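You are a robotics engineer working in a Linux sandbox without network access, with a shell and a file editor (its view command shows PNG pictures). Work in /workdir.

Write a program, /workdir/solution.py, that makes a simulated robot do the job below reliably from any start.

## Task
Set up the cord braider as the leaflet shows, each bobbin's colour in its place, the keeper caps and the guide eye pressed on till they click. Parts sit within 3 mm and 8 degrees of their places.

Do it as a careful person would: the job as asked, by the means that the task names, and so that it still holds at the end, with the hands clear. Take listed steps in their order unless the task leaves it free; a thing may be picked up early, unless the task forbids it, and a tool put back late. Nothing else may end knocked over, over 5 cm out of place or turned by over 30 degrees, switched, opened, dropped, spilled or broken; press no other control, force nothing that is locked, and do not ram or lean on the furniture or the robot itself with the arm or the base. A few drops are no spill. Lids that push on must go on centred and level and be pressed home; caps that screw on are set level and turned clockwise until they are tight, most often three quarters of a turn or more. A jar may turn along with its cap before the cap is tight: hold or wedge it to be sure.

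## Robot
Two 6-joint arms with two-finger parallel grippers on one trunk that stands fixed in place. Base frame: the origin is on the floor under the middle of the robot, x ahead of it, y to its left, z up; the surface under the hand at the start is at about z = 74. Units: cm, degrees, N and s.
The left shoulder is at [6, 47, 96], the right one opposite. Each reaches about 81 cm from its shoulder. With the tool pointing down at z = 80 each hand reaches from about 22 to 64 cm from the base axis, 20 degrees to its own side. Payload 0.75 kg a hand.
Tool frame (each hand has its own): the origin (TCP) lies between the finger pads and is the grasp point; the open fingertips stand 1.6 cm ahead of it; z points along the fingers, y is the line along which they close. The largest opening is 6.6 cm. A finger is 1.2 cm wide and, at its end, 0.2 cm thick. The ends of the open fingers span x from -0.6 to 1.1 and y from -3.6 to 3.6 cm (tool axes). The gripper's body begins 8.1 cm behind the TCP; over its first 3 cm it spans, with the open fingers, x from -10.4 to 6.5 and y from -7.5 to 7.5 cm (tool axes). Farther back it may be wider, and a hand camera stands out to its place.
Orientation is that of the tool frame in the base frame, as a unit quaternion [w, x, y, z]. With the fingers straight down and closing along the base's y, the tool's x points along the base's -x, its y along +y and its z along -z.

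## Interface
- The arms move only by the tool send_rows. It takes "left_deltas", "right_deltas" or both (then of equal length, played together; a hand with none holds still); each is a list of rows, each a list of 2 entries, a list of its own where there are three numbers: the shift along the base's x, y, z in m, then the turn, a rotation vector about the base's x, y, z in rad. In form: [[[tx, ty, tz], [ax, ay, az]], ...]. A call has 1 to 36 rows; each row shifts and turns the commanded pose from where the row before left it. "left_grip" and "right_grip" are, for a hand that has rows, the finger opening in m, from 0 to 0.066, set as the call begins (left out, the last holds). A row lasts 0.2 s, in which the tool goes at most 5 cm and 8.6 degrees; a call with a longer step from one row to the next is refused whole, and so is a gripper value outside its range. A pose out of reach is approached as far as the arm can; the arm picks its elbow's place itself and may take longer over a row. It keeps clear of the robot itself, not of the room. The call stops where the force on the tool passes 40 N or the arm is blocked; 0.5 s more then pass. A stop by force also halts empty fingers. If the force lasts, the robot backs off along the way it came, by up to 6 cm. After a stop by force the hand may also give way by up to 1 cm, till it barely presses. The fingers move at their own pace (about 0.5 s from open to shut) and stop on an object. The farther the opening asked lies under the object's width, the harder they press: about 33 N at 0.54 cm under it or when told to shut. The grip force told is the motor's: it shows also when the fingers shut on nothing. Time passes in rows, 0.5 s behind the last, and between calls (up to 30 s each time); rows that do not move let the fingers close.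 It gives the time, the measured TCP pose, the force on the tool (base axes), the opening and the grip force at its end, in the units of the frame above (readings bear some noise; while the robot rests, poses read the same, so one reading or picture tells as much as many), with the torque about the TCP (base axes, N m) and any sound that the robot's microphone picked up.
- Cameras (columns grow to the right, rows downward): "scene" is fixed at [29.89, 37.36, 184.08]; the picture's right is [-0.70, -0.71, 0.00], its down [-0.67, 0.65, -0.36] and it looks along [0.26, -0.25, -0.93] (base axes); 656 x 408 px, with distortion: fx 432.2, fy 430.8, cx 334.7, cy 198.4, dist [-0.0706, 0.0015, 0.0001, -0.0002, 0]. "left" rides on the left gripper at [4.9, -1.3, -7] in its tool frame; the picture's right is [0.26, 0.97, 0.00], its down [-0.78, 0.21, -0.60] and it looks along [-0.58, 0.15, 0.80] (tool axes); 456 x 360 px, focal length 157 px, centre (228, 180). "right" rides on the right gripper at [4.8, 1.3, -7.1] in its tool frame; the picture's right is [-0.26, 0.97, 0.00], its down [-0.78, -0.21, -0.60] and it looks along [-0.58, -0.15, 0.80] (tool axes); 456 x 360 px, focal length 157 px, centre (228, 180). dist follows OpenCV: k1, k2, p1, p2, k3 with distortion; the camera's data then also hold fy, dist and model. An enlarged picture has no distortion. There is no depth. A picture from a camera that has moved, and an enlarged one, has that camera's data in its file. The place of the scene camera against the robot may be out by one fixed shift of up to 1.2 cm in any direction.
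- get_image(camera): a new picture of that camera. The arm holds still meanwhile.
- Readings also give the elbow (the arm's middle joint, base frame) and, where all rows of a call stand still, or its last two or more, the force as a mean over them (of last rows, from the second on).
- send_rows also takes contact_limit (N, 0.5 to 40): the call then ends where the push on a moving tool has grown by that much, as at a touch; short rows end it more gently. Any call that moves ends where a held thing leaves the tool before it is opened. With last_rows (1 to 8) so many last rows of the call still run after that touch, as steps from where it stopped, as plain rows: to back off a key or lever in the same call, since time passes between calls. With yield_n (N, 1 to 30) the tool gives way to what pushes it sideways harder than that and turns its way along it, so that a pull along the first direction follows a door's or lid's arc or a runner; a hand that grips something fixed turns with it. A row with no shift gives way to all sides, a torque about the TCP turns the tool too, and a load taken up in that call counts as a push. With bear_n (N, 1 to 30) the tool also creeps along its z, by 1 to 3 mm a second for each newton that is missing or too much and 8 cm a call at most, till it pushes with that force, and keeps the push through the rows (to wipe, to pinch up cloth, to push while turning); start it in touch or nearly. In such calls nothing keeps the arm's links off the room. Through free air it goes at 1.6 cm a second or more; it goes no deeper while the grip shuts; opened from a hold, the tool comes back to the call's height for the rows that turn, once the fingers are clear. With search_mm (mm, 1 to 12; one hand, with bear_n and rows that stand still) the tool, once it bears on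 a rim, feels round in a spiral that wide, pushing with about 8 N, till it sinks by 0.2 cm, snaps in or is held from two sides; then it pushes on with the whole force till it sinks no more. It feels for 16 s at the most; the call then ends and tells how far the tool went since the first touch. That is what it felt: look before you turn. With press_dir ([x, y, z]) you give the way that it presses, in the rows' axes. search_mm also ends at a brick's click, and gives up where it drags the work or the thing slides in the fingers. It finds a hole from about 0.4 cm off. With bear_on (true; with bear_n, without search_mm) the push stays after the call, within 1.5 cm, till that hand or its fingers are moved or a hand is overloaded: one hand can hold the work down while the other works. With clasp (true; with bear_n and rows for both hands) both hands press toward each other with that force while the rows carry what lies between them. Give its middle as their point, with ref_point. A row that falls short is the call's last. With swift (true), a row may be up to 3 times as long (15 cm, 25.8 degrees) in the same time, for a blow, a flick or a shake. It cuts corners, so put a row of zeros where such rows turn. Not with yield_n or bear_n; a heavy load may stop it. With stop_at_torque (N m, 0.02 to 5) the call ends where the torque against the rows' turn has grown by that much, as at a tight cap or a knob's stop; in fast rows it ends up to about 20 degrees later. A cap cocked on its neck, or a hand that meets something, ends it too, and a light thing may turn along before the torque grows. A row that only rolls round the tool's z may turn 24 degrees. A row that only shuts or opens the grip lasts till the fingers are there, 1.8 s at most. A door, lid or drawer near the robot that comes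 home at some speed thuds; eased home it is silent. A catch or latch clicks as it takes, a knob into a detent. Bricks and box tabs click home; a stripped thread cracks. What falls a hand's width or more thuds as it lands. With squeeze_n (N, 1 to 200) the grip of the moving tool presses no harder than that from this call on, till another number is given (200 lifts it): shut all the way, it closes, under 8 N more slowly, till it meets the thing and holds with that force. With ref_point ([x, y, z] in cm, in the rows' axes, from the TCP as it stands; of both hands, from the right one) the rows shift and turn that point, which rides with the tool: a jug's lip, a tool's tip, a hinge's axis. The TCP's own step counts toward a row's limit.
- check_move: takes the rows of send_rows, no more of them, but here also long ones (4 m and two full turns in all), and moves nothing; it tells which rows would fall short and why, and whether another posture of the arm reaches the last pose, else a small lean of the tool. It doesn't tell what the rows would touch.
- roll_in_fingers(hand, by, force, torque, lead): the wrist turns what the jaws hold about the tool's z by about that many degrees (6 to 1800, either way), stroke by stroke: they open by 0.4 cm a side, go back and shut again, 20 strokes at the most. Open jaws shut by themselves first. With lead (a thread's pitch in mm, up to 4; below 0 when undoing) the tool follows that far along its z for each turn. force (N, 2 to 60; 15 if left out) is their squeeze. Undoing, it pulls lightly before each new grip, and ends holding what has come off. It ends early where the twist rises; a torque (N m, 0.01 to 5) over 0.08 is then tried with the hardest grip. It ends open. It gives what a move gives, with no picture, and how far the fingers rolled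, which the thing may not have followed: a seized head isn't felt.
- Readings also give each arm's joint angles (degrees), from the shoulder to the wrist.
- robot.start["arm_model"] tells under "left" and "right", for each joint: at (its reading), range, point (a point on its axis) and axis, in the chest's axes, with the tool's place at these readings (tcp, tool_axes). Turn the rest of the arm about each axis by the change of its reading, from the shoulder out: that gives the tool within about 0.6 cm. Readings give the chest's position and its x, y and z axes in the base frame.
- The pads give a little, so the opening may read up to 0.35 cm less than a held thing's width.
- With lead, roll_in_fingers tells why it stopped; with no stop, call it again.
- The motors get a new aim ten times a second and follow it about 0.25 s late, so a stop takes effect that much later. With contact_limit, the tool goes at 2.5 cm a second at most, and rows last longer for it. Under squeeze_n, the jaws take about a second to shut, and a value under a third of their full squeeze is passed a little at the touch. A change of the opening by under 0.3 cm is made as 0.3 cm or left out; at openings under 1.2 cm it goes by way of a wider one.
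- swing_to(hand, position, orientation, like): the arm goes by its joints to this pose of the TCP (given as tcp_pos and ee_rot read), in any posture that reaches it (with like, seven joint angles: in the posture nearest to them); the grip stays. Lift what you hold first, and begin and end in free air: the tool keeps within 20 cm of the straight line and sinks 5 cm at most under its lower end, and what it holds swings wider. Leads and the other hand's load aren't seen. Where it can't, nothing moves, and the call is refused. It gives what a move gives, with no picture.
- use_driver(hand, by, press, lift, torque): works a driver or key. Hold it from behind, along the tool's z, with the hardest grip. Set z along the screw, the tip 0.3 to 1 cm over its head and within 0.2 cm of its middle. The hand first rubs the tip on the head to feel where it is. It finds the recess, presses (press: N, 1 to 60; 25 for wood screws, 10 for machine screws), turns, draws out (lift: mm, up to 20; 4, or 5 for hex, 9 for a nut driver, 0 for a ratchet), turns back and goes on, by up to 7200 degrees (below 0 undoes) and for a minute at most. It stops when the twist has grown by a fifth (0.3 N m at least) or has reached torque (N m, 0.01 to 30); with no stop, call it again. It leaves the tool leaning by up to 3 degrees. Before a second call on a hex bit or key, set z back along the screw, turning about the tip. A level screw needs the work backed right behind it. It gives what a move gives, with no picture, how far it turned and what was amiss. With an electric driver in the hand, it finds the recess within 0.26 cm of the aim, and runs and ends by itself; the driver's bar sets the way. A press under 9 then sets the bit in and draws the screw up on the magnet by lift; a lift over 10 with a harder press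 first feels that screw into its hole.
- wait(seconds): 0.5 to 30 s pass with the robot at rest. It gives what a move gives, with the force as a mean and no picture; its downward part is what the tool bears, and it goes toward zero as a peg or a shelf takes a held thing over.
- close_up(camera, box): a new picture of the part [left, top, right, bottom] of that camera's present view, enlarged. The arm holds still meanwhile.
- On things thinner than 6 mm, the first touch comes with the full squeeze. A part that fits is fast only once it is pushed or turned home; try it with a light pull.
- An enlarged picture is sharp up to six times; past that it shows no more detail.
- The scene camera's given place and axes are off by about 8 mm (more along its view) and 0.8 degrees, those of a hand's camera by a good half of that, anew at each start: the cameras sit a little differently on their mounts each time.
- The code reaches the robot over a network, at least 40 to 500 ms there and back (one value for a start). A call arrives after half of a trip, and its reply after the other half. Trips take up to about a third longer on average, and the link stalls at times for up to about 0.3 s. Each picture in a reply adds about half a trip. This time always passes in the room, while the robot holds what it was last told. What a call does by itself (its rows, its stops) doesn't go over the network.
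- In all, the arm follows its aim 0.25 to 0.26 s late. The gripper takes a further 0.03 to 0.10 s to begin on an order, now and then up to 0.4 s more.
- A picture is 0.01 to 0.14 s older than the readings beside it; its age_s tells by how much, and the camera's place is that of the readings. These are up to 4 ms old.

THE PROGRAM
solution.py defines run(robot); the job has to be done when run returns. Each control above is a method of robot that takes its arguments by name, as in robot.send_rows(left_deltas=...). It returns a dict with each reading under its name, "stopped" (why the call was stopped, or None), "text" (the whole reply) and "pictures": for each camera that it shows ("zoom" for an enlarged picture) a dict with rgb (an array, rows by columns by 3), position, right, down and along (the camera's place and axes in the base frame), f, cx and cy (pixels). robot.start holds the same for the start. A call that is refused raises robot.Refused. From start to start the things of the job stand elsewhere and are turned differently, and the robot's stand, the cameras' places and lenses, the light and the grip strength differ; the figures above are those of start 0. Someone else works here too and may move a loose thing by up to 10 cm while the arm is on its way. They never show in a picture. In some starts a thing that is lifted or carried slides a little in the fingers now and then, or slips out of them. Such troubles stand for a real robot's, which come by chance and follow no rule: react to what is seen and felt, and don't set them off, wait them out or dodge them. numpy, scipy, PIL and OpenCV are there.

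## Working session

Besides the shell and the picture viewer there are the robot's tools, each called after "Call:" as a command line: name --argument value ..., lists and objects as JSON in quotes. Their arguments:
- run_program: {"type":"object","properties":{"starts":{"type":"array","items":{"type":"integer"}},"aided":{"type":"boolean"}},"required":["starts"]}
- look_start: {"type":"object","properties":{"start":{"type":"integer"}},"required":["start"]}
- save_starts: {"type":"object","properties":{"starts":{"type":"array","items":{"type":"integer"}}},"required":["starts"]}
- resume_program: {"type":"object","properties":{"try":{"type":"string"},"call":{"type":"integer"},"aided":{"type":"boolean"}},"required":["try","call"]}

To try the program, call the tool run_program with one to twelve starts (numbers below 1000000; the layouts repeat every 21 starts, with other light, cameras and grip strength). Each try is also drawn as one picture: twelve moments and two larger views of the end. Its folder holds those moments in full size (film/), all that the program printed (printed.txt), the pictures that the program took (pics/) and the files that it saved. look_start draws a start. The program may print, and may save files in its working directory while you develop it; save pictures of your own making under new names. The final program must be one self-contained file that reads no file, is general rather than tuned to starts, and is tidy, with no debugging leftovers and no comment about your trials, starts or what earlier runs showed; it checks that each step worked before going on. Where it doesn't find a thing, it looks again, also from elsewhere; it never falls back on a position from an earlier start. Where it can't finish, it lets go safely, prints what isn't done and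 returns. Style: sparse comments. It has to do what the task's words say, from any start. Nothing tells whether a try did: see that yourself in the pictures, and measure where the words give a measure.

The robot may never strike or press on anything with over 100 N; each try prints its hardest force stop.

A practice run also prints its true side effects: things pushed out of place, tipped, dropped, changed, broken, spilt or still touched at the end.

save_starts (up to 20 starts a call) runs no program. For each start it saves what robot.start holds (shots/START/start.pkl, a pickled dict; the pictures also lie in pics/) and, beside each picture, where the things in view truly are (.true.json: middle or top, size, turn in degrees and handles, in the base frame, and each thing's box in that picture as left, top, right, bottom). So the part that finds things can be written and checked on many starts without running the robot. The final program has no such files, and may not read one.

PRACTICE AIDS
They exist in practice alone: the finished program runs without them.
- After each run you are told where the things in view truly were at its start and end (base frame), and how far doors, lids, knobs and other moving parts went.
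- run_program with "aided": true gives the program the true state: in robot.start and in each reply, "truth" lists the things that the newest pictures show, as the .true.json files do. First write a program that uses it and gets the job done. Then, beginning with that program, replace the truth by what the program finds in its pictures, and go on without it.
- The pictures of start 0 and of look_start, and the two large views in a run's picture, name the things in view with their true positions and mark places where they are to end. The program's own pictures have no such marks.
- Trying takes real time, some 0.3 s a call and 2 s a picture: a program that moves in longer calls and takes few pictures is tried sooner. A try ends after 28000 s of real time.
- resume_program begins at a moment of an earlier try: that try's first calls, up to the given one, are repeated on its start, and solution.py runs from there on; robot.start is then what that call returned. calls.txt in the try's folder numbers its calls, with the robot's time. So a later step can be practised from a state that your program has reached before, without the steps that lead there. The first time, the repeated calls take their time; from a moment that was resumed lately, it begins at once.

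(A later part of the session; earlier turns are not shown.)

```bash
cd /workdir; cat src/j_skill.py src/h_plan.py
```

```text
# ---------------------------------------------------------------- taking, fitting and pressing

STIFFNESS = np.array([160, 190, 600, 15, 75, 10]) * 100.0
SECOND_TRIES = 0.15 * np.array([(0, 0, 0), (0, 0, 0), (0, 0, 0), (1, 0, 0), (-1, 0, 0), (0, 1, 0), (0, -1, 0)])


def aligned(place, hold, near):
    """The tool pose, near the given one, that puts a part held like this at the place."""
    if not place.kind.turned:
        return max(place.T @ place.kind.turns @ inv(hold), key=lambda T: np.trace(T[:3, :3].T @ near[:3, :3]))
    R = swing(near[:3, :3] @ hold[:3, 2], place.T[:3, 2]) @ near[:3, :3]
    return pose(place.T[:3, 3] - R @ hold[:3, 3], R)


def misfit(T, place):
    """How far a part at T is beside and above the place, and by how many degrees it is turned from it."""
    turned = angle(T[:3, 2], place.T[:3, 2])
    if not place.kind.turned:
        turned = min(norm(rotvec(inv(T) @ P)) for P in place.T @ place.kind.turns)
    return norm((T - place.T)[:2, 3]), (T - place.T)[2, 3], turned / DEG


def started(thing, place):
    """Whether the part already sits on or in its place, though maybe not home."""
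    beside, above, turned = misfit(thing.T, place)
    return thing.kind is place.kind and beside < 0.5 and turned < 7 and above < place.sunk - 0.2


def behind(thing, kind, way):
    """The place from which the foot of an upright part of that kind can push the thing along the way."""
    points = apply(thing.T, thing.kind.points)
    foot = np.r_[thing.spots().mean(0)[:2], points[:, 2].min() + 0.35]
    back = next(d for d in itertools.count(1.1, 0.1) if kind.shape.distance(points - foot + d * way).min() > 0.05)
    return part(kind, pose(foot - (back + 0.6) * way))


class Handler(Workcell):
    """Moves one part at a time."""

    def __init__(self, robot):
        super().__init__(robot)
        self.attempt, self.failures = None, []

    def costs(self, arm, T, openings, place, things):
        """The handling costs of the tool poses, raised near those at which something went wrong before."""
        cost = handling_costs(arm, T, openings, place, [t for t in things if t is not place] + [self.stand()])
        for P in (P for who, P in self.failures if who is arm):
            cost += 6 * (norm((T - P)[:, :3, 3]) < 3) * ((T[:, :3, :3] * P[:3, :3]).sum((1, 2)) > 2.85)
        return cost

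    def refind(self, arm, thing, T, doubt):
        """Where the thing shows near the pose T. If it does not, it is forgotten and sought in any pose."""
        seen = self.sight(arm, thing, T, doubt)
        if seen is None:
            self.things.remove(thing)
            self.strays[thing.kind] += 1
            if not thing.sunk:
                self.scan(arm, thing.spots())
            raise Trouble("the %s is not where it was" % thing.kind.name)
        return seen

    def take(self, arm, thing, k, grip):
        """Closes the fingers on the part, with that one of its grips in the k-th of its turns."""
        grasp, width = thing.kind.turns[k] @ thing.kind.grasps[grip], thing.kind.width[grip]
        arm.opening, seen = thing.kind.opening[grip], thing.T
        margin = (arm.opening - width) / 2
        self.park(self.other(arm))
        arm.grip(arm.opening)
        self.attempt = arm, seen @ grasp
        self.travel(arm, within_reach(arm, raised(seen @ grasp, 6)))
        for doubt, height, within in ((2.2, 2.5, 0.5), (0.6, 0.8, 0.3), (0.4, 0, 0.14)):
            if height > 2 and (gone := self.forget_moved()):
                self.attempt = None
                raise Trouble("the %s has been moved" % gone[0].kind.name)
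            seen = self.refind(arm, thing, seen, doubt)
            arm.go(raised(seen @ grasp, height), min(within, margin / 2), wiggle=height > 2 or margin > 0.6)
        note(" at grasp", offset(arm.tool(), seen @ grasp) / SCALE)  #D
        hold = inv(arm.tool()) @ seen
        hold[1, 3] = inv(grasp)[1, 3]
        thing.T = seen
        self.things.remove(thing)
        arm.grip(0)
        note(" gap", arm.gap, width)  #D
        if not -0.55 < arm.gap - width < 0.3:
            arm.grip(arm.opening)
            raise Trouble("the fingers did not close on the %s" % thing.kind.name)
        arm.held, arm.hold, self.link.clicked = thing, hold, False

    def lift(self, arm):
        """Raises the part, first drawing it out from under whatever overhangs it."""
        T, ways = arm.tool(), [d * rot(a * DEG * EZ)[:, 0] for d in (0, 1, 2) for a in range(0, 360, 30)]
        if not arm.held.sunk:
            points = apply(T @ arm.hold, arm.held.kind.points)
            swept = np.vstack([points + h * EZ for h in np.arange(1, 5, 0.5)])
            clear = clearance(np.array(ways)[:, None] + swept, np.zeros(len(swept)), self.around(arm), 0.7)
            way = ways[np.argmax(clear - 0.25 * norm(ways))]
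            if way.any():
                note(" draw out", way, clear[0], clear.max())  #D
                arm.creep(T := pose(way + 0.2 * EZ) @ T)
        arm.creep(raised(T, arm.held.sunk + 2.5))
        if not self.sight_held(arm) and not self.sight_held(arm):
            raise Trouble("the %s does not show in the fingers" % arm.held.kind.name)

    def best_goal(self, arm, place):
        """The best tool pose at which the held part is at the place, or None."""
        T = place.T @ place.kind.turns @ inv(arm.hold)
        cost = self.costs(arm, T, arm.opening, place, self.things)
        return T[cost.argmin()] if np.isfinite(cost.min()) else None

    def carry(self, arm, place):
        """Takes the held part to above the place, and returns the tool pose at which it would be home."""
        goal = self.best_goal(arm, place)
        if goal is None:
            raise Trouble("the %s cannot be brought to its place as it is held" % place.kind.name)
        self.attempt = arm, goal
        self.travel(arm, arm.joints(raised(goal, place.sunk + 2.3)))
        return goal

    def line_up(self, arm, place, goal, observer):
        """Hovers over the place till the pictures agree, and returns the tool pose at which the part is home."""
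        for _ in range(4):
            if place.sunk:
                self.sight_base(arm)
            aim = copy.copy(place)
            if place.kind is EYE and place.sunk:
                arch = next(t for t in self.things if t.kind is ARCH)
                seen = self.sight(arm, arch, arch.T, 0.5)
                if seen is None:
                    raise Trouble("the arch does not show")
                aim.T = seen @ pose(EYE_SEAT)
            if not self.sight_held(arm) and place.sunk:
                raise Trouble("the %s does not show in the fingers" % place.kind.name)
            if observer:
                self.sight_legs(arm, observer)
            goal = aligned(aim, arm.hold, goal)
            miss = offset(raised(goal, place.sunk + 2), arm.tool())
            if norm(miss[3:]) > 9 * DEG:
                goal = self.carry(arm, place)
            else:
                arm.settle(arm.line(raised(goal, place.sunk + 2)))
            if norm(miss[:2]) < 0.5 and norm(miss[3:]) < 2 * DEG:
                break
        return goal

    def enter(self, arm, goal, depth):
        """Eases the part down; whether it has gone in, or has stopped on the rim."""
        for height in (1.4, 0.9, 0.5, 0.3, 0.3):
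            arm.creep(raised(goal, depth + height))
            state("creep", arm, goal)  #D
            if height < 0.6 and norm(offset(arm.tool(), goal)[:2]) < 0.12:
                break
        for _ in range(3):
            arm.creep(raised(goal, max(depth - 1.0, -0.3)), 0.5)
            state("enter", arm, goal)  #D
            if not depth or offset(arm.tool(), goal)[2] < max(depth - 0.6, 0.62 * depth):
                return True
            if arm.force[2] > 6:
                break
        return False

    def press(self, arm, goal, snaps):
        """Pushes straight down, harder and harder, till the part clicks or, if it has no catch, is home."""
        start, J, trim = arm.aim.copy(), jacobian(arm.q), 0
        for force in np.arange(3, 64, 3):
            trim = trim + 0.5 * np.linalg.solve(J, offset(goal, arm.tool()) * [1, 1, 0, 1, 1, 1])
            arm.send([start - force * J[2] / STIFFNESS + trim] * 3)
            state("press %d" % force, arm, goal)  #D
            home = self.link.clicked if snaps else offset(arm.tool(), goal)[2] < 0.15
            if home or arm.force[2] > (33 if snaps else 14):
                break
        arm.send(arm.ramp(start, 1.0))

    def bring(self, arm, place):
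        """Carries the held part to the place and starts it in; returns the tool pose at which it is home."""
        self.park(self.other(arm))
        goal, observer = self.carry(arm, place), None
        if place.kind is ARCH:
            legs = apply(arm.tool() @ arm.hold, [(x, 0, z) for x in (-9, 9) for z in range(-1, 11)])
            observer = self.look_at([self.other(arm)], legs, (20, 24, 28, 33, 38, 45), TABLE, 0.4)
        for shift in SECOND_TRIES:
            goal = pose(shift) @ self.line_up(arm, place, goal, observer)
            if self.enter(arm, goal, place.sunk):
                return goal
            arm.settle(arm.line(raised(goal, place.sunk + 2)))
        raise Trouble("the %s does not go in" % place.kind.name)

    def seat(self, arm, place, goal):
        """Pushes the part home and eases off. The arch has play in its sockets and is drawn upright by its eye."""
        arm.follow(raised(goal, -0.5))
        state("home", arm, goal)  #D
        if place.snaps() and not self.link.clicked or offset(arm.tool(), goal)[2] > 0.3 and place.sunk:
            self.press(arm, goal, place.snaps())
        arm.follow(raised(goal, 0.2))
        state("relaxed", arm, goal)  #D
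        if place.kind is EYE and place.sunk:
            arm.go(raised(aligned(place, arm.hold, goal), 0.1), 0.08, wiggle=False)
            state("upright", arm, aligned(place, arm.hold, goal))  #D

    def leave(self, arm, place, goal):
        """Seats the part and lets go, whatever happens meanwhile; whether it then sits as it should."""
        thing, snaps = arm.held, place.snaps()
        with contextlib.suppress(Trouble):
            self.seat(arm, place, goal)
        wide = thing.kind.opening.max()
        if room(arm, arm.q[None], wide, self.things)[0] > 0.8:
            arm.opening = wide
        thing.T, thing.sunk, arm.held = place.T, place.sunk, None
        self.things.append(thing)
        arm.grip(arm.opening)
        arm.settle(arm.line(raised(arm.tool(), min(place.sunk + 2.5, 4))))
        if place.sunk:
            self.sight_base(arm)
        if place.kind is EYE and place.sunk: self.sight(arm, thing, place.T, 0.6)  #D
        if snaps and self.link.clicked:
            return True
        seen = self.refind(arm, thing, place.T, 0.6)
        beside, above, turned = misfit(seen, place)
        if place.sunk and beside < 0.7 and above < 0.3 and turned < 4.5:
            return not snaps
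        thing.T = seen
        return not place.sunk

    def shove(self, arm, thing, target):
        """Pushes the thing toward the target, in short strokes, with the foot of the held part."""
        for _ in range(10):
            self.carry(arm, behind(thing, arm.held.kind, unit(target - thing.T[:3, 3])))
            thing.T = self.refind(arm, thing, thing.T, 1.5)
            way = (target - thing.T[:3, 3]) * [1, 1, 0]
            note(" shove", thing.T[:3, 3], way)  #D
            if norm(way) < 1.5:
                break
            goal = self.bring(arm, behind(thing, arm.held.kind, unit(way)))
            arm.creep(pose(2.6 * unit(way)) @ goal)
            state("pushed", arm, goal)  #D
            thing.T = pose(1.8 * unit(way)) @ thing.T
            arm.creep(raised(pose(2 * unit(way)) @ goal, 2.5))


# ---------------------------------------------------------------- grasps, ways and routes

def clearance(X, slack, things, limit=3.0):
    """How near each set of points X[i] comes to the table or a thing. A point's slack is added, but not at a touch."""
    def eased(distance, slack):
        return np.minimum(distance + slack, 4 * distance)

    best = np.minimum(eased(X[..., 2] - TABLE, slack).min(1), limit)
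    boxes = [t.box() for t in things]
    i, j = np.nonzero(X[..., 2] + slack < max(b[:, 2].max() for b in boxes) + limit)
    X, slack = X[i, j], slack[j]
    columns = X.T.copy()
    for thing, box in zip(things, boxes):
        lo, hi = box.min(0) - limit, box.max(0) + limit
        near = np.flatnonzero((columns[1] > lo[1]) & (columns[1] < hi[1]) & (columns[2] < hi[2] - slack))
        near = near[(columns[0, near] > lo[0]) & (columns[0, near] < hi[0])]
        np.minimum.at(best, i[near], eased(thing.distance(X[near]), slack[near]))
    return best


def room(arm, q, gap, things, loaded=False):
    """The clearance of the hand and forearm at each set of joint angles; the fingertips need less of it."""
    gap, half = np.broadcast_to(gap, len(q)), len(q) // 2
    if half > 200:
        return np.r_[room(arm, q[:half], gap[:half], things, loaded), room(arm, q[half:], gap[half:], things, loaded)]
    T = arm.tool(q)
    hand = apply(T, HAND_POINTS) + np.outer(gap, JAW_SIDES)[..., None] * T[:, None, :3, 1]
    forearm = np.linspace(T[:, :3, 3] - HAND * T[:, :3, 2], elbow(*arm.chain(q)), 8, axis=1)
    load = apply(T @ arm.hold, arm.held.kind.points) if loaded else hand[:, :0]
    slack = np.r_[np.interp(HAND_POINTS[:, 2], [-7, 0], [0, 0.9]), [-3.0] * 8, [0.3] * load.shape[1]]
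    return clearance(np.concatenate([hand, forearm, load], 1), slack, things)


def posture_cost(q):
    _, lift, bend, twist, wrist, roll = (q / DEG).T
    over = np.stack([lift - 64, 45 - bend, 37 - bend, 28 - wrist, np.abs(twist) - 35, np.abs(roll) - 45], 1)
    return np.square(np.maximum(over, 0) / [2, 10, 1.8, 12, 60, 100]).sum(1)


def handling_costs(arm, T, openings, thing, things):
    """The cost of taking or leaving the thing, as it lies, with the tool at each of the poses T."""
    cost, openings = np.full(len(T), np.inf), np.resize(openings, len(T))
    high, cant = raised(T, thing.sunk + 2.5), T[:, 2, 1] * thing.kind.turned
    lean = angle(T[:, :3, 2], -EZ) / DEG
    too_flat = np.maximum(lean - 66, 0) * (thing.sunk > 0)
    k = np.flatnonzero(arm.reaches(T) & arm.reaches(high) & (np.abs(cant) < 0.36) & (too_flat < 10))
    k = k[apply(T[k], BODY_POINTS[::7])[..., 2].min(1) > TABLE]
    if len(k):
        q, above = arm.joints(T[k]), arm.joints(high[k])
        clear = np.minimum(room(arm, q, openings[k], things + [thing]), room(arm, above, openings[k], things))
        fair_lean, fair_cant = (14, 0.05) if thing.snaps() else (22 if thing.sunk else 30, 0.15)
        awkward = (lean[k] / fair_lean) ** 2 + (cant[k] / fair_cant) ** 2 + too_flat[k] ** 2
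        tight = 12 * np.maximum(1.2 - clear, 0) ** 2 + 0.3 * (3 - clear) + np.where(clear < -0.5, np.inf, 0)
        cost[k] = np.maximum(posture_cost(q), posture_cost(above)) + awkward + tight
    return cost


def best_move(here, there):
    """The cost of the best move between places with these tables of costs by arm, turn and grasp, and its index."""
    total = here + there.min(1, keepdims=True)
    return total.min() + 5, np.unravel_index(total.argmin(), total.shape)


def best_route(tables, ends):
    """The cheapest series of moves (arm, turn, grasp, place) from the first place to one of the ends, and its cost."""
    moves = [[best_move(here, there) for there in tables] for here in tables]
    costs, before = dijkstra(np.array([[m[0] for m in row] for row in moves]), indices=0, return_predecessors=True)
    place = min(ends, key=lambda end: costs[end])
    cost, route = costs[place], []
    while before[place] >= 0:
        route.insert(0, (*moves[before[place]][place][1], place))
        place = before[place]
    return cost, route


def within_reach(arm, T):
    """Joint angles for the tool poses, each drawn toward the shoulder as far as is needed."""
    d = T[..., :3, 3] - HAND * T[..., :3, 2] - arm.chain()[0]
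    excess = np.maximum(norm(d[..., :2]) - np.sqrt(np.maximum(59.5 ** 2 - d[..., 2] ** 2, 0)), 0)
    return np.clip(arm.joints(pose(-unit(d * [1, 1, 0]) * excess[..., None]) @ T), JOINT_LOW, JOINT_HIGH)


def free_way(arm, goal, things):
    """Corner points, in joint angles, of a short and high way to the goal: a lazily checked road map."""
    ends, loaded, rng = np.array([arm.aim, goal]), arm.held is not None, np.random.default_rng(0)
    tools, at_ends = arm.tool(ends), room(arm, ends, arm.gap, things, loaded)
    hang = apply(arm.hold, arm.held.kind.points)[:, 2].max() if loaded else 1.6

    def lack(q):
        away = norm(arm.tool(q)[:, None, :3, 3] - tools[:, :3, 3])
        return np.minimum((at_ends - 0.25 + 0.1 * away).min(1), 2.5) - room(arm, q, arm.gap, things, loaded)

    poses, lacks = [raised(T, h) for T in tools for h in (3, 6, 10, 14, 19, 25)], {}
    for extra, allowed in ((0, 0), (40, 0), (60, 0.3), (0, 0.9)):
        poses += [nudged(raised(tools[i % 2], rng.uniform(3, 26)), rng.normal(0, [5, 7, 1, 0.2, 0.2, 0.4]))
                  for i in range(extra)]
        nodes = np.vstack([ends, np.nan_to_num(within_reach(arm, np.array(poses)))])
        tips, usable = arm.tool(nodes)[:, :3, 3], lack(nodes) <= allowed
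        low = np.maximum(89 + hang - tips[:, 2], 0)
        steps = np.abs(nodes - nodes[:, None]) @ [45, 45, 35, 15, 15, 8]
        cost = (3 + 0.3 * steps + norm((tips - tips[:, None])[..., :2]) * (1 + 0.25 * (low + low[:, None])))
        cost *= usable & usable[:, None]
        while (before := dijkstra(cost, indices=1, return_predecessors=True)[1])[0] >= 0:
            way = [0]
            while way[-1] != 1:
                way.append(before[way[-1]])
            for i, j in zip(way, way[1:]):
                if (i, j) not in lacks:
                    lacks[i, j] = lacks[j, i] = lack(np.linspace(nodes[i], nodes[j], int(steps[i, j] / 1.5) + 2)).max()
                if lacks[i, j] > allowed:
                    cost[i, j] = cost[j, i] = 0
                    break
            else:
                return nodes[way[1:]]
    raise Trouble("no free way for the %s hand" % arm.name)
```

```bash
cd /workdir; cat src/k_job.py; cat ex/xcommon.py ex/t11.py
```

```text
# ---------------------------------------------------------------- the job

COLOURS = "blue", "red", "red", "gold"
FAIR, PATIENCE, MOST_MOVES = 30, 6, 70


def leaflet_steps(B):
    """The places of the parts on the base at B, step by step."""
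    return [[part(CARRIER, B @ pose((*hole, -1.6)), 1.6) for hole in HOLES],
            [part(BOBBINS[colour], B @ pose((*hole, 1.6)), 6.3) for hole, colour in zip(HOLES, COLOURS)],
            [part(CAP, B @ pose((*hole, 6.8)), 1.1) for hole in HOLES],
            [part(ARCH, B @ pose((0, 0, 0.1), rot(-np.pi / 2 * EZ)), 3.0)],
            [part(EYE, B @ pose((0, 0, 0.1)) @ pose(EYE_SEAT), 0.8)],
            [part(CRANK, B @ pose((0, -16.4, -0.65), rot(np.pi * EZ)), 2.2)]]


class Job(Handler):
    def __init__(self, robot):
        super().__init__(robot)
        self.steps, self.bound_for = [], []

    def open_steps(self):
        return list(filter(None, ([goal for goal in step if goal not in self.fitted] for step in self.steps)))

    def parts_for(self, goals):
        return [t for t in self.things if t not in self.fitted.values() and any(t.kind is g.kind for g in goals)]

    def near_base(self, goals):
        return [t for t in self.parts_for(goals) if not t.sunk and self.base.distance(t.T[:3, 3]) < 16]

    def vacant(self, place, things):
        """Whether none of the things is in the way of a part at this place."""
        return all(t.distance(place.spots()).min() > 0 for t in things
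                   if not place.sunk or t.loose and t not in self.fitted.values())

    def table(self, place, things):
        """The cost of handling the part at this place, by arm, turn and grasp."""
        kind = place.kind
        T = (place.T @ kind.turns[:, None] @ kind.grasps).reshape(-1, 4, 4)
        costs = [self.costs(arm, T, kind.opening, place, things).reshape(len(kind.turns), -1) for arm in self.arms]
        return np.array(costs) + kind.cost + kind.fitting_cost * (place.snaps() or place in self.steps[-1])

    def spare_places(self, thing, more_rests=()):
        """Where the part can wait for a new grasp."""
        kind, things = thing.kind, [t for t in self.things if t is not thing]
        places = [goal for goal in self.steps[0] if kind is CARRIER and goal not in self.fitted]
        rests = kind.rests[:1] if kind.turned and kind is not CARRIER else []
        if kind is CRANK:
            rests += [turn(a * DEG * EZ) @ kind.rests[0] for a in range(0, 360, 30)]
        if kind is not ARCH and not thing.upright():
            lying = [T for T in kind.rests if abs(T[2, 2]) < 0.3 and T[2, 1] * thing.T[2, 1] >= -kind.turned]
            rests += [turn(a * DEG * EZ) @ T for T in lying for a in range(0, 360, 60)]
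        rests += more_rests
        X = level_grid(26, 46, -30, 31, TABLE, 1.5).reshape(-1, 3)
        clear = np.min([t.distance(X + 0.8 * EZ) for t in things], 0)
        far = np.max([norm((X - arm.shoulder)[:, :2]) for arm in self.arms], 0)
        cost = np.maximum(far, 57) - 3 * np.minimum(clear, 8) + np.where(clear < 3.5, np.inf, 0)
        for _ in range(3 if len(rests) < 2 else 2):
            if np.isfinite(cost.min()):
                spot = X[cost.argmin()]
                places += [part(kind, pose(spot - apply(T, kind.spots).mean(0) * [1, 1, 0]) @ T) for T in rests]
                cost[norm(X - spot) < 7] = np.inf
        return places

    def route(self, thing, goal=None, without=None):
        """The cost and the moves that bring the part to the goal, or else out of the way."""
        things = [t for t in self.things if t is not thing and t is not without]

        def table(place):
            return self.table(place, things) + (3 * (not place.upright()) if self.vacant(place, things) else np.inf)

        places = [thing] + [goal] * bool(goal)
        tables = [self.table(thing, things)] + [table(place) for place in places[1:]]
        if not goal or best_move(*tables)[0] > 12 + tables[0].min() + tables[1].min():
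            places += [place for place in self.spare_places(thing) if place is not goal]
            tables += [table(place) for place in places[len(tables):]]
        ends = [1] if goal else [i for i, p in enumerate(places) if not p.sunk and norm((p.T - thing.T)[:2, 3]) > 5]
        cost, moves = best_route(tables, ends) if ends else (np.inf, [])
        return cost, thing, [(self.arms[arm], k, grasp, places[place]) for arm, k, grasp, place in moves]

    def rake(self, thing):
        """Frees a part that no hand can get at with a carrier or a bobbin; whether a way was found to do so."""
        things = [t for t in self.things if t is not thing]
        for length, azimuth in itertools.product((7, 10, 13, 16), range(0, 360, 20)):
            way = rot(azimuth * DEG * EZ)[:, 0]
            track = [part(thing.kind, pose((0, 0, 0.2) + d * way) @ thing.T) for d in range(1, length + 1)]
            if all(self.vacant(place, things) for place in track) and self.table(track[-3], things).min() < FAIR / 2:
                for tool in self.parts_for(self.steps[0]) + self.parts_for(self.steps[1]):
                    start, end = (behind(place, tool.kind, way) for place in (thing, track[-1]))
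                    if tool is not thing and self.vacant(start, things):
                        pushing = np.maximum(*(self.table(p, things).min(1, keepdims=True) for p in (start, end)))
                        cost, (arm, k, grasp) = best_move(self.table(tool, self.things), pushing)
                        if cost < FAIR:
                            arm, self.bound_for = self.arms[arm], []
                            note("rake", arm.name, tool.kind.name, cost, length, azimuth)  #D
                            self.take(arm, tool, k, grasp)
                            self.lift(arm)
                            self.shove(arm, thing, track[-1].T[:3, 3])
                            self.set_down(arm)
                            return True
        return False

    def rescue(self, steps):
        """A route out of the way for a part that would be walled in by the time its turn comes."""
        for i, goals in enumerate(steps):
            then = [t for t in self.things if t not in self.parts_for(sum(steps[:i], []))] + sum(steps[:i + 1], [])
            for thing in self.near_base(goals):
                later = self.table(thing, then).min()
                if later > 16 and self.table(thing, self.things).min() < later - 6:
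                    if (route := self.route(thing))[0] < 10 + later:
                        return route
        return None

    def next_route(self, goals):
        """The route for the part that would be hardest to fit later, or for one that stands in its way."""
        parts = self.parts_for(goals)
        if not parts:
            raise Trouble("the %s is not to be found" % goals[0].kind.name)
        rest = [t for t in self.things if t not in parts]

        def direct(extra):
            here, there = ([self.table(p, rest + extra) for p in places] for places in (parts, goals))
            return np.array([[0 if started(t, g) else min(best_move(a, b)[0], 60) if t.kind is g.kind else 1000
                              for t, a in zip(parts, here)] for g, b in zip(goals, there)])

        now, later = direct([]), direct(goals)
        pairs = sorted(zip(*linear_sum_assignment(now)), key=lambda pair: -later[pair] - now[pair])
        pairs = [pair for pair in dict.fromkeys(pairs + list(np.ndindex(now.shape))) if now[pair] < 1000]
        routes = []
        for i, j in pairs:
            routes.append(self.route(parts[j], goals[i]))
            if routes[-1][0] < FAIR:
                return routes[-1]
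        best = min(routes, key=lambda route: route[0])
        for (i, j), blocker in itertools.product(pairs[:len(goals)], self.parts_for(sum(self.open_steps(), []))):
            if blocker is not parts[j] and min(blocker.distance(p.T[:3, 3]) for p in (parts[j], goals[i])) < 14:
                if self.route(parts[j], goals[i], blocker)[0] < min(best[0] - 12, 2 * FAIR):
                    if (aside := self.route(blocker))[0] < best[0]:
                        return aside
        if not np.isfinite(best[0]):
            raise Trouble("no hand can bring the %s to its place" % goals[0].kind.name)
        return best

    def move(self, thing, moves):
        self.bound_for = [moves[-1][-1]]
        for arm, k, grasp, place in moves:
            kind = thing.kind
            note(arm.name, kind.name, thing.T[:3, 3], "->", place.T[:3, 3], "lean %.0f" % (angle((thing.T @ kind.turns[k] @ kind.grasps[grasp])[:3, 2], -EZ) / DEG), "t", self.link.time)  #D
            self.take(arm, thing, k, grasp)
            if started(thing, place):
                goal = aligned(place, arm.hold, arm.tool())
            else:
                self.lift(arm)
                goal = self.bring(arm, place)
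            if not self.leave(arm, place, goal):
                raise Trouble("the %s is not home" % kind.name)
        self.enlist(thing, place)

    def enlist(self, thing, place):
        if any(place in step for step in self.steps):
            self.fitted[place] = thing

    def back_off(self, arm):
        """Raises the hand out of whatever it is in or near."""
        height = 2.5 + (arm.held.kind.size / 2 if arm.held else 1.5)
        if room(arm, arm.q[None], arm.gap, self.around(arm), bool(arm.held))[0] < 2:
            arm.settle(arm.ramp(within_reach(arm, raised(arm.tool(), min(height, 8))), 1.5))

    def set_down(self, arm):
        """Leaves the held part where it was to go, at a spare place, where it came from, or else the way it hangs."""
        thing, origin = arm.held, copy.copy(arm.held)
        places = self.bound_for + sorted(self.spare_places(origin) + [origin], key=lambda place: not place.upright())
        for place in places + self.spare_places(origin, [thing.kind.resting(arm.tool() @ arm.hold)]):
            if arm.held and self.vacant(place, self.things) and self.best_goal(arm, place) is not None:
                try:
                    if self.leave(arm, place, self.bring(arm, place)):
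                        self.enlist(thing, place)
                except Trouble as trouble:
                    self.regain(trouble)

    def regain(self, trouble):
        print("Setback: %s." % trouble)
        note("TROUBLE", trouble, "t", self.link.time)  #D
        self.failures += [self.attempt] * (self.attempt is not None)
        self.attempt = None
        for arm in self.arms:
            if isinstance(trouble, Lost) and arm.held:
                self.strays[arm.held.kind] += 1
                arm.held = None
                arm.grip(arm.opening)
            self.back_off(arm)

    def clear_hands(self):
        for arm in self.arms:
            if arm.held:
                self.set_down(arm)
            if arm.held:
                raise Trouble("there is nowhere to leave the %s" % arm.held.kind.name)
        self.park(*self.arms)

    def take_stock(self):
        """Brings what is known of the things up to date."""
        self.clear_hands()
        for arm in self.arms:
            arm.anchor()
        if self.base is None:
            self.find_base()
            self.steps = leaflet_steps(self.base.T)
        self.forget_moved()
        known, places = list(self.things), sum(self.open_steps()[:1], [])
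        view = self.survey(places) if missing(self.things) else None
        for arm in self.arms:
            if not arm.calibrated:
                self.calibrate(arm)
        # What seems not to stand upright is believed only if the hands' cameras find it too, or find nothing better.
        doubtful = [t for t in self.things if t.loose and t not in known and not t.upright()]
        for thing in doubtful:
            self.things.remove(thing)
            self.inspect(thing.spots())
        if missing(self.things):
            self.search(view, places)
        for thing in doubtful:
            if thing.kind in missing(self.things) and self.vacant(thing, self.things):
                self.things.append(thing)
        self.strays.update(kind for kind in missing(self.things) if kind.loose)

    def check(self):
        """Forgets the fitted parts whose colours the fixed camera does not see in their places."""
        self.park(*self.arms)
        view = self.overview(np.vstack([t.box() for t in self.fitted.values()]), 1)
        for goal, thing in list(self.fitted.items()):
            own, _, visible = likeness(view, thing, self.things)
            note("check", thing.kind.name, "%.2f %.2f" % (own, visible))  #D
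            if visible > 0.4 and own < 0.3:
                self.things.remove(self.fitted.pop(goal))
        if self.open_steps():
            raise Trouble("the %s is no longer in its place" % self.open_steps()[0][0].kind.name)

    def assemble(self):
        for _ in range(MOST_MOVES):
            checkpoint(self)  #D
            if not (steps := self.open_steps()):
                return self.check()
            fixed = [t for t in self.things if not t.loose or t in self.fitted.values()]
            if any(self.table(t, fixed).min() > FAIR and self.rake(t) for t in self.near_base(sum(steps, []))):
                continue
            cost, thing, moves = self.rescue(steps) or self.next_route(steps[0])
            note("cost %.1f" % cost)  #D
            self.move(thing, moves)
        raise Trouble("the moves do not bring the job on")

    def finish(self):
        """Does the job, starting afresh after each trouble; returns the last trouble if it cannot be done."""
        trouble, stuck_at = None, []
        while stuck_at.count(len(self.fitted)) < PATIENCE:
            try:
                if trouble:
                    self.regain(trouble)
                self.take_stock()
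                return self.assemble()
            except (Trouble, np.linalg.LinAlgError) as latest:
                trouble = latest
                stuck_at.append(len(self.fitted))
        with contextlib.suppress(Trouble):
            self.regain(trouble)
            self.clear_hands()
        return trouble


def run(robot):
    job = Job(robot)
    trouble = job.finish()
    if trouble:
        left = [goal.kind.name for step in job.open_steps() for goal in step] or ["everything"]
        print("Stopped: %s. Not done: %s." % (trouble, ", ".join(left)))
    else:
        print("The braider is set up.")


# ---------------------------------------------------------------- development hooks
import pickle, os, traceback
np.set_printoptions(suppress=True, precision=2, linewidth=200)
DEBUG, RAW, LOGS, SHOWN, COUNT = [], [], [], [], [0]
Link.time = 0
def note(*a): print(*a, file=open("notes.txt", "a"))
def state(tag, arm, goal):
    d = offset(arm.tool(), goal)
    note("  ", tag, d[:3], "rot %.1f" % (norm(d[3:]) / DEG), "aim", offset(arm.tool(arm.aim), arm.tool())[:3], "F", arm.force, "gap", arm.gap)
def heard(reply):
    COUNT[0] += 1; Link.time = reply.get("time_s", Link.time)
    extra = [l for l in reply["text"].split("\n") if not l.startswith(("left_", "right_", "chest", "time")) and "allow a turn" not in l and "picture" not in l.lower() and "has an f" not in l and not l.startswith("stops so") and l.strip() != "taken" and l.strip()]
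    if extra: note("  TEXT", str(extra)[:300], 'F', reply.get('left_contact_force'), reply.get('right_contact_force'), 'call', COUNT[0])
    if len(DEBUG) > len(RAW): dump()
def overlay(view, items):
    im = np.clip(view.rgb[..., ::-1], 0, 255).astype(np.uint8).copy()
    for k, (shape, T) in enumerate(items):
        for u in view.outline(shape, T)[1]: im[int(round(u[1])), int(round(u[0]))] = [(0, 255, 0), (255, 0, 255), (255, 255, 0)][k % 3]
    return im
def shown(view, things):
    n = len(SHOWN); SHOWN.append(0)
    cv2.imwrite('look%d.jpg' % n, overlay(view, placed(things)), [1, 85]); cv2.imwrite('rawlook%d.jpg' % n, view.rgb[..., ::-1].astype(np.uint8), [1, 97])
    pickle.dump((view.f, view.T, things[0].T), open('rawlook%d.pkl' % n, 'wb'))
    note("LOOK", n, "missing", [k.name for k in missing(things)], "tipped", [(t.kind.name, t.T[:3, 3], round(t.T[2, 2], 2)) for t in things if t.loose and not t.upright()], "t", Link.time)
def dump():
    for i in range(len(RAW), len(DEBUG)):
        view, items = DEBUG[i]; DEBUG[i] = None
        RAW.append((cv2.imencode('.jpg', np.clip(view.rgb[..., ::-1], 0, 255).astype(np.uint8), [1, 96])[1], view.f, view.centre, view.T, [T for _, T in items]))
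        im = overlay(view, items); cv2.putText(im, str(i), (3, 14), 0, 0.5, (0, 255, 255), 1); cv2.imwrite('dbg%03d.jpg' % i, im, [1, 93])
def _named():
    kinds = {k: v for k, v in globals().items() if isinstance(v, Kind)} | {'B' + k: v for k, v in BOBBINS.items()}
    return kinds | {'S' + k: v.shape for k, v in kinds.items()} | {k: v for k, v in globals().items() if isinstance(v, Shape) or (isinstance(v, type) and v.__module__ == __name__)}
def checkpoint(job):
    names = {id(v): k for k, v in _named().items()}; names[id(job.link.robot)] = 'robot'
    class P(pickle.Pickler):
        def persistent_id(self, o): return names.get(id(o))
    for l in [a.first_view for a in job.arms] + [job.lens]: l.rgb = l.tone = None
    with open('ck%d.pkl' % COUNT[0], 'wb') as f: P(f).dump(job)
    note('CK', COUNT[0])
def load(path, robot=None):
    names = _named() | {'robot': robot}
    class U(pickle.Unpickler):
        def persistent_load(self, k): return names[k]
    return U(open(path, 'rb')).load()
_run = run
def run(robot):
    try:
        if os.path.exists('/workdir/ex/resume.txt'):
            tr, n = open('/workdir/ex/resume.txt').read().split(); COUNT[0] = int(n)
            job = load('/workdir/runs/%s/ck%s.pkl' % (tr, n), robot); stock, first = job.take_stock, [1]
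            job.bound_for = []
            for a in job.arms:
                a.calibrated = True
                if not hasattr(a, 'command'): a.command = a.q; a.posture = robot.start[a.name + '_joint angles']; a.anchor()
            def once():
                del job.take_stock
            job.take_stock = once
            print(job.finish())
        elif os.path.exists('/workdir/ex/mode.py'): exec(open('/workdir/ex/mode.py').read(), globals()); dev_run(robot)
        else: _run(robot)
    except Exception: note(traceback.format_exc()); raise
    finally:
        dump(); pickle.dump(RAW, open('raw.pkl', 'wb'))

exec(open('/workdir/ex/dev.py').read())
def ck(run,i=0):
    fs=sorted(glob.glob('/workdir/runs/%s/ck*.pkl'%run),key=lambda f:int(f.split('ck')[-1][:-4])); return load(fs[i])
def pic(f):
    d=json.load(open(f[:-4]+'.json')); d['rgb']=cv2.imread(f)[...,::-1]; return d
if __name__=='__main__':
  ims=[]
  for run in ('020_start42','020_start60','020_start52'):
    job=ck(run)
    zs=[f for f in sorted(glob.glob('/workdir/runs/%s/pics/*_zoom.png'%run)) if pic(f)['rgb'].shape[1]==456]
    arm=job.arms[0]; d=pic(zs[0]); print(run,arm.x[MOUNT]/SCALE,job.arms[1].x[MOUNT]/SCALE)
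    v=View(d,arm.mount()); sh=copy.copy(fingers(6.6)); sh.hulls=[]
    ims.append(draw(v,[(sh,np.eye(4))],1.5))
  job=ck('020_start42',-4); arm=job.arms[0]
  v,Ts=rawview('020_start42',41); T=v.T@inv(arm.mount()); T=raised(T,2.35-3.6); print('lean',angle(T[:3,2],-EZ)/DEG,T[:3,3],heading(T[:3,2])/DEG)
  P=apply(T,hand_points(.5)); print('lowest',P[P[:,2].argmin()],hand_points(.5)[P[:,2].argmin()]); d=job.base.distance(P); print(d.min(),hand_points(.5)[d.argmin()], arm.joints(T)/DEG)
  grid(ims,2,'m.png')
```

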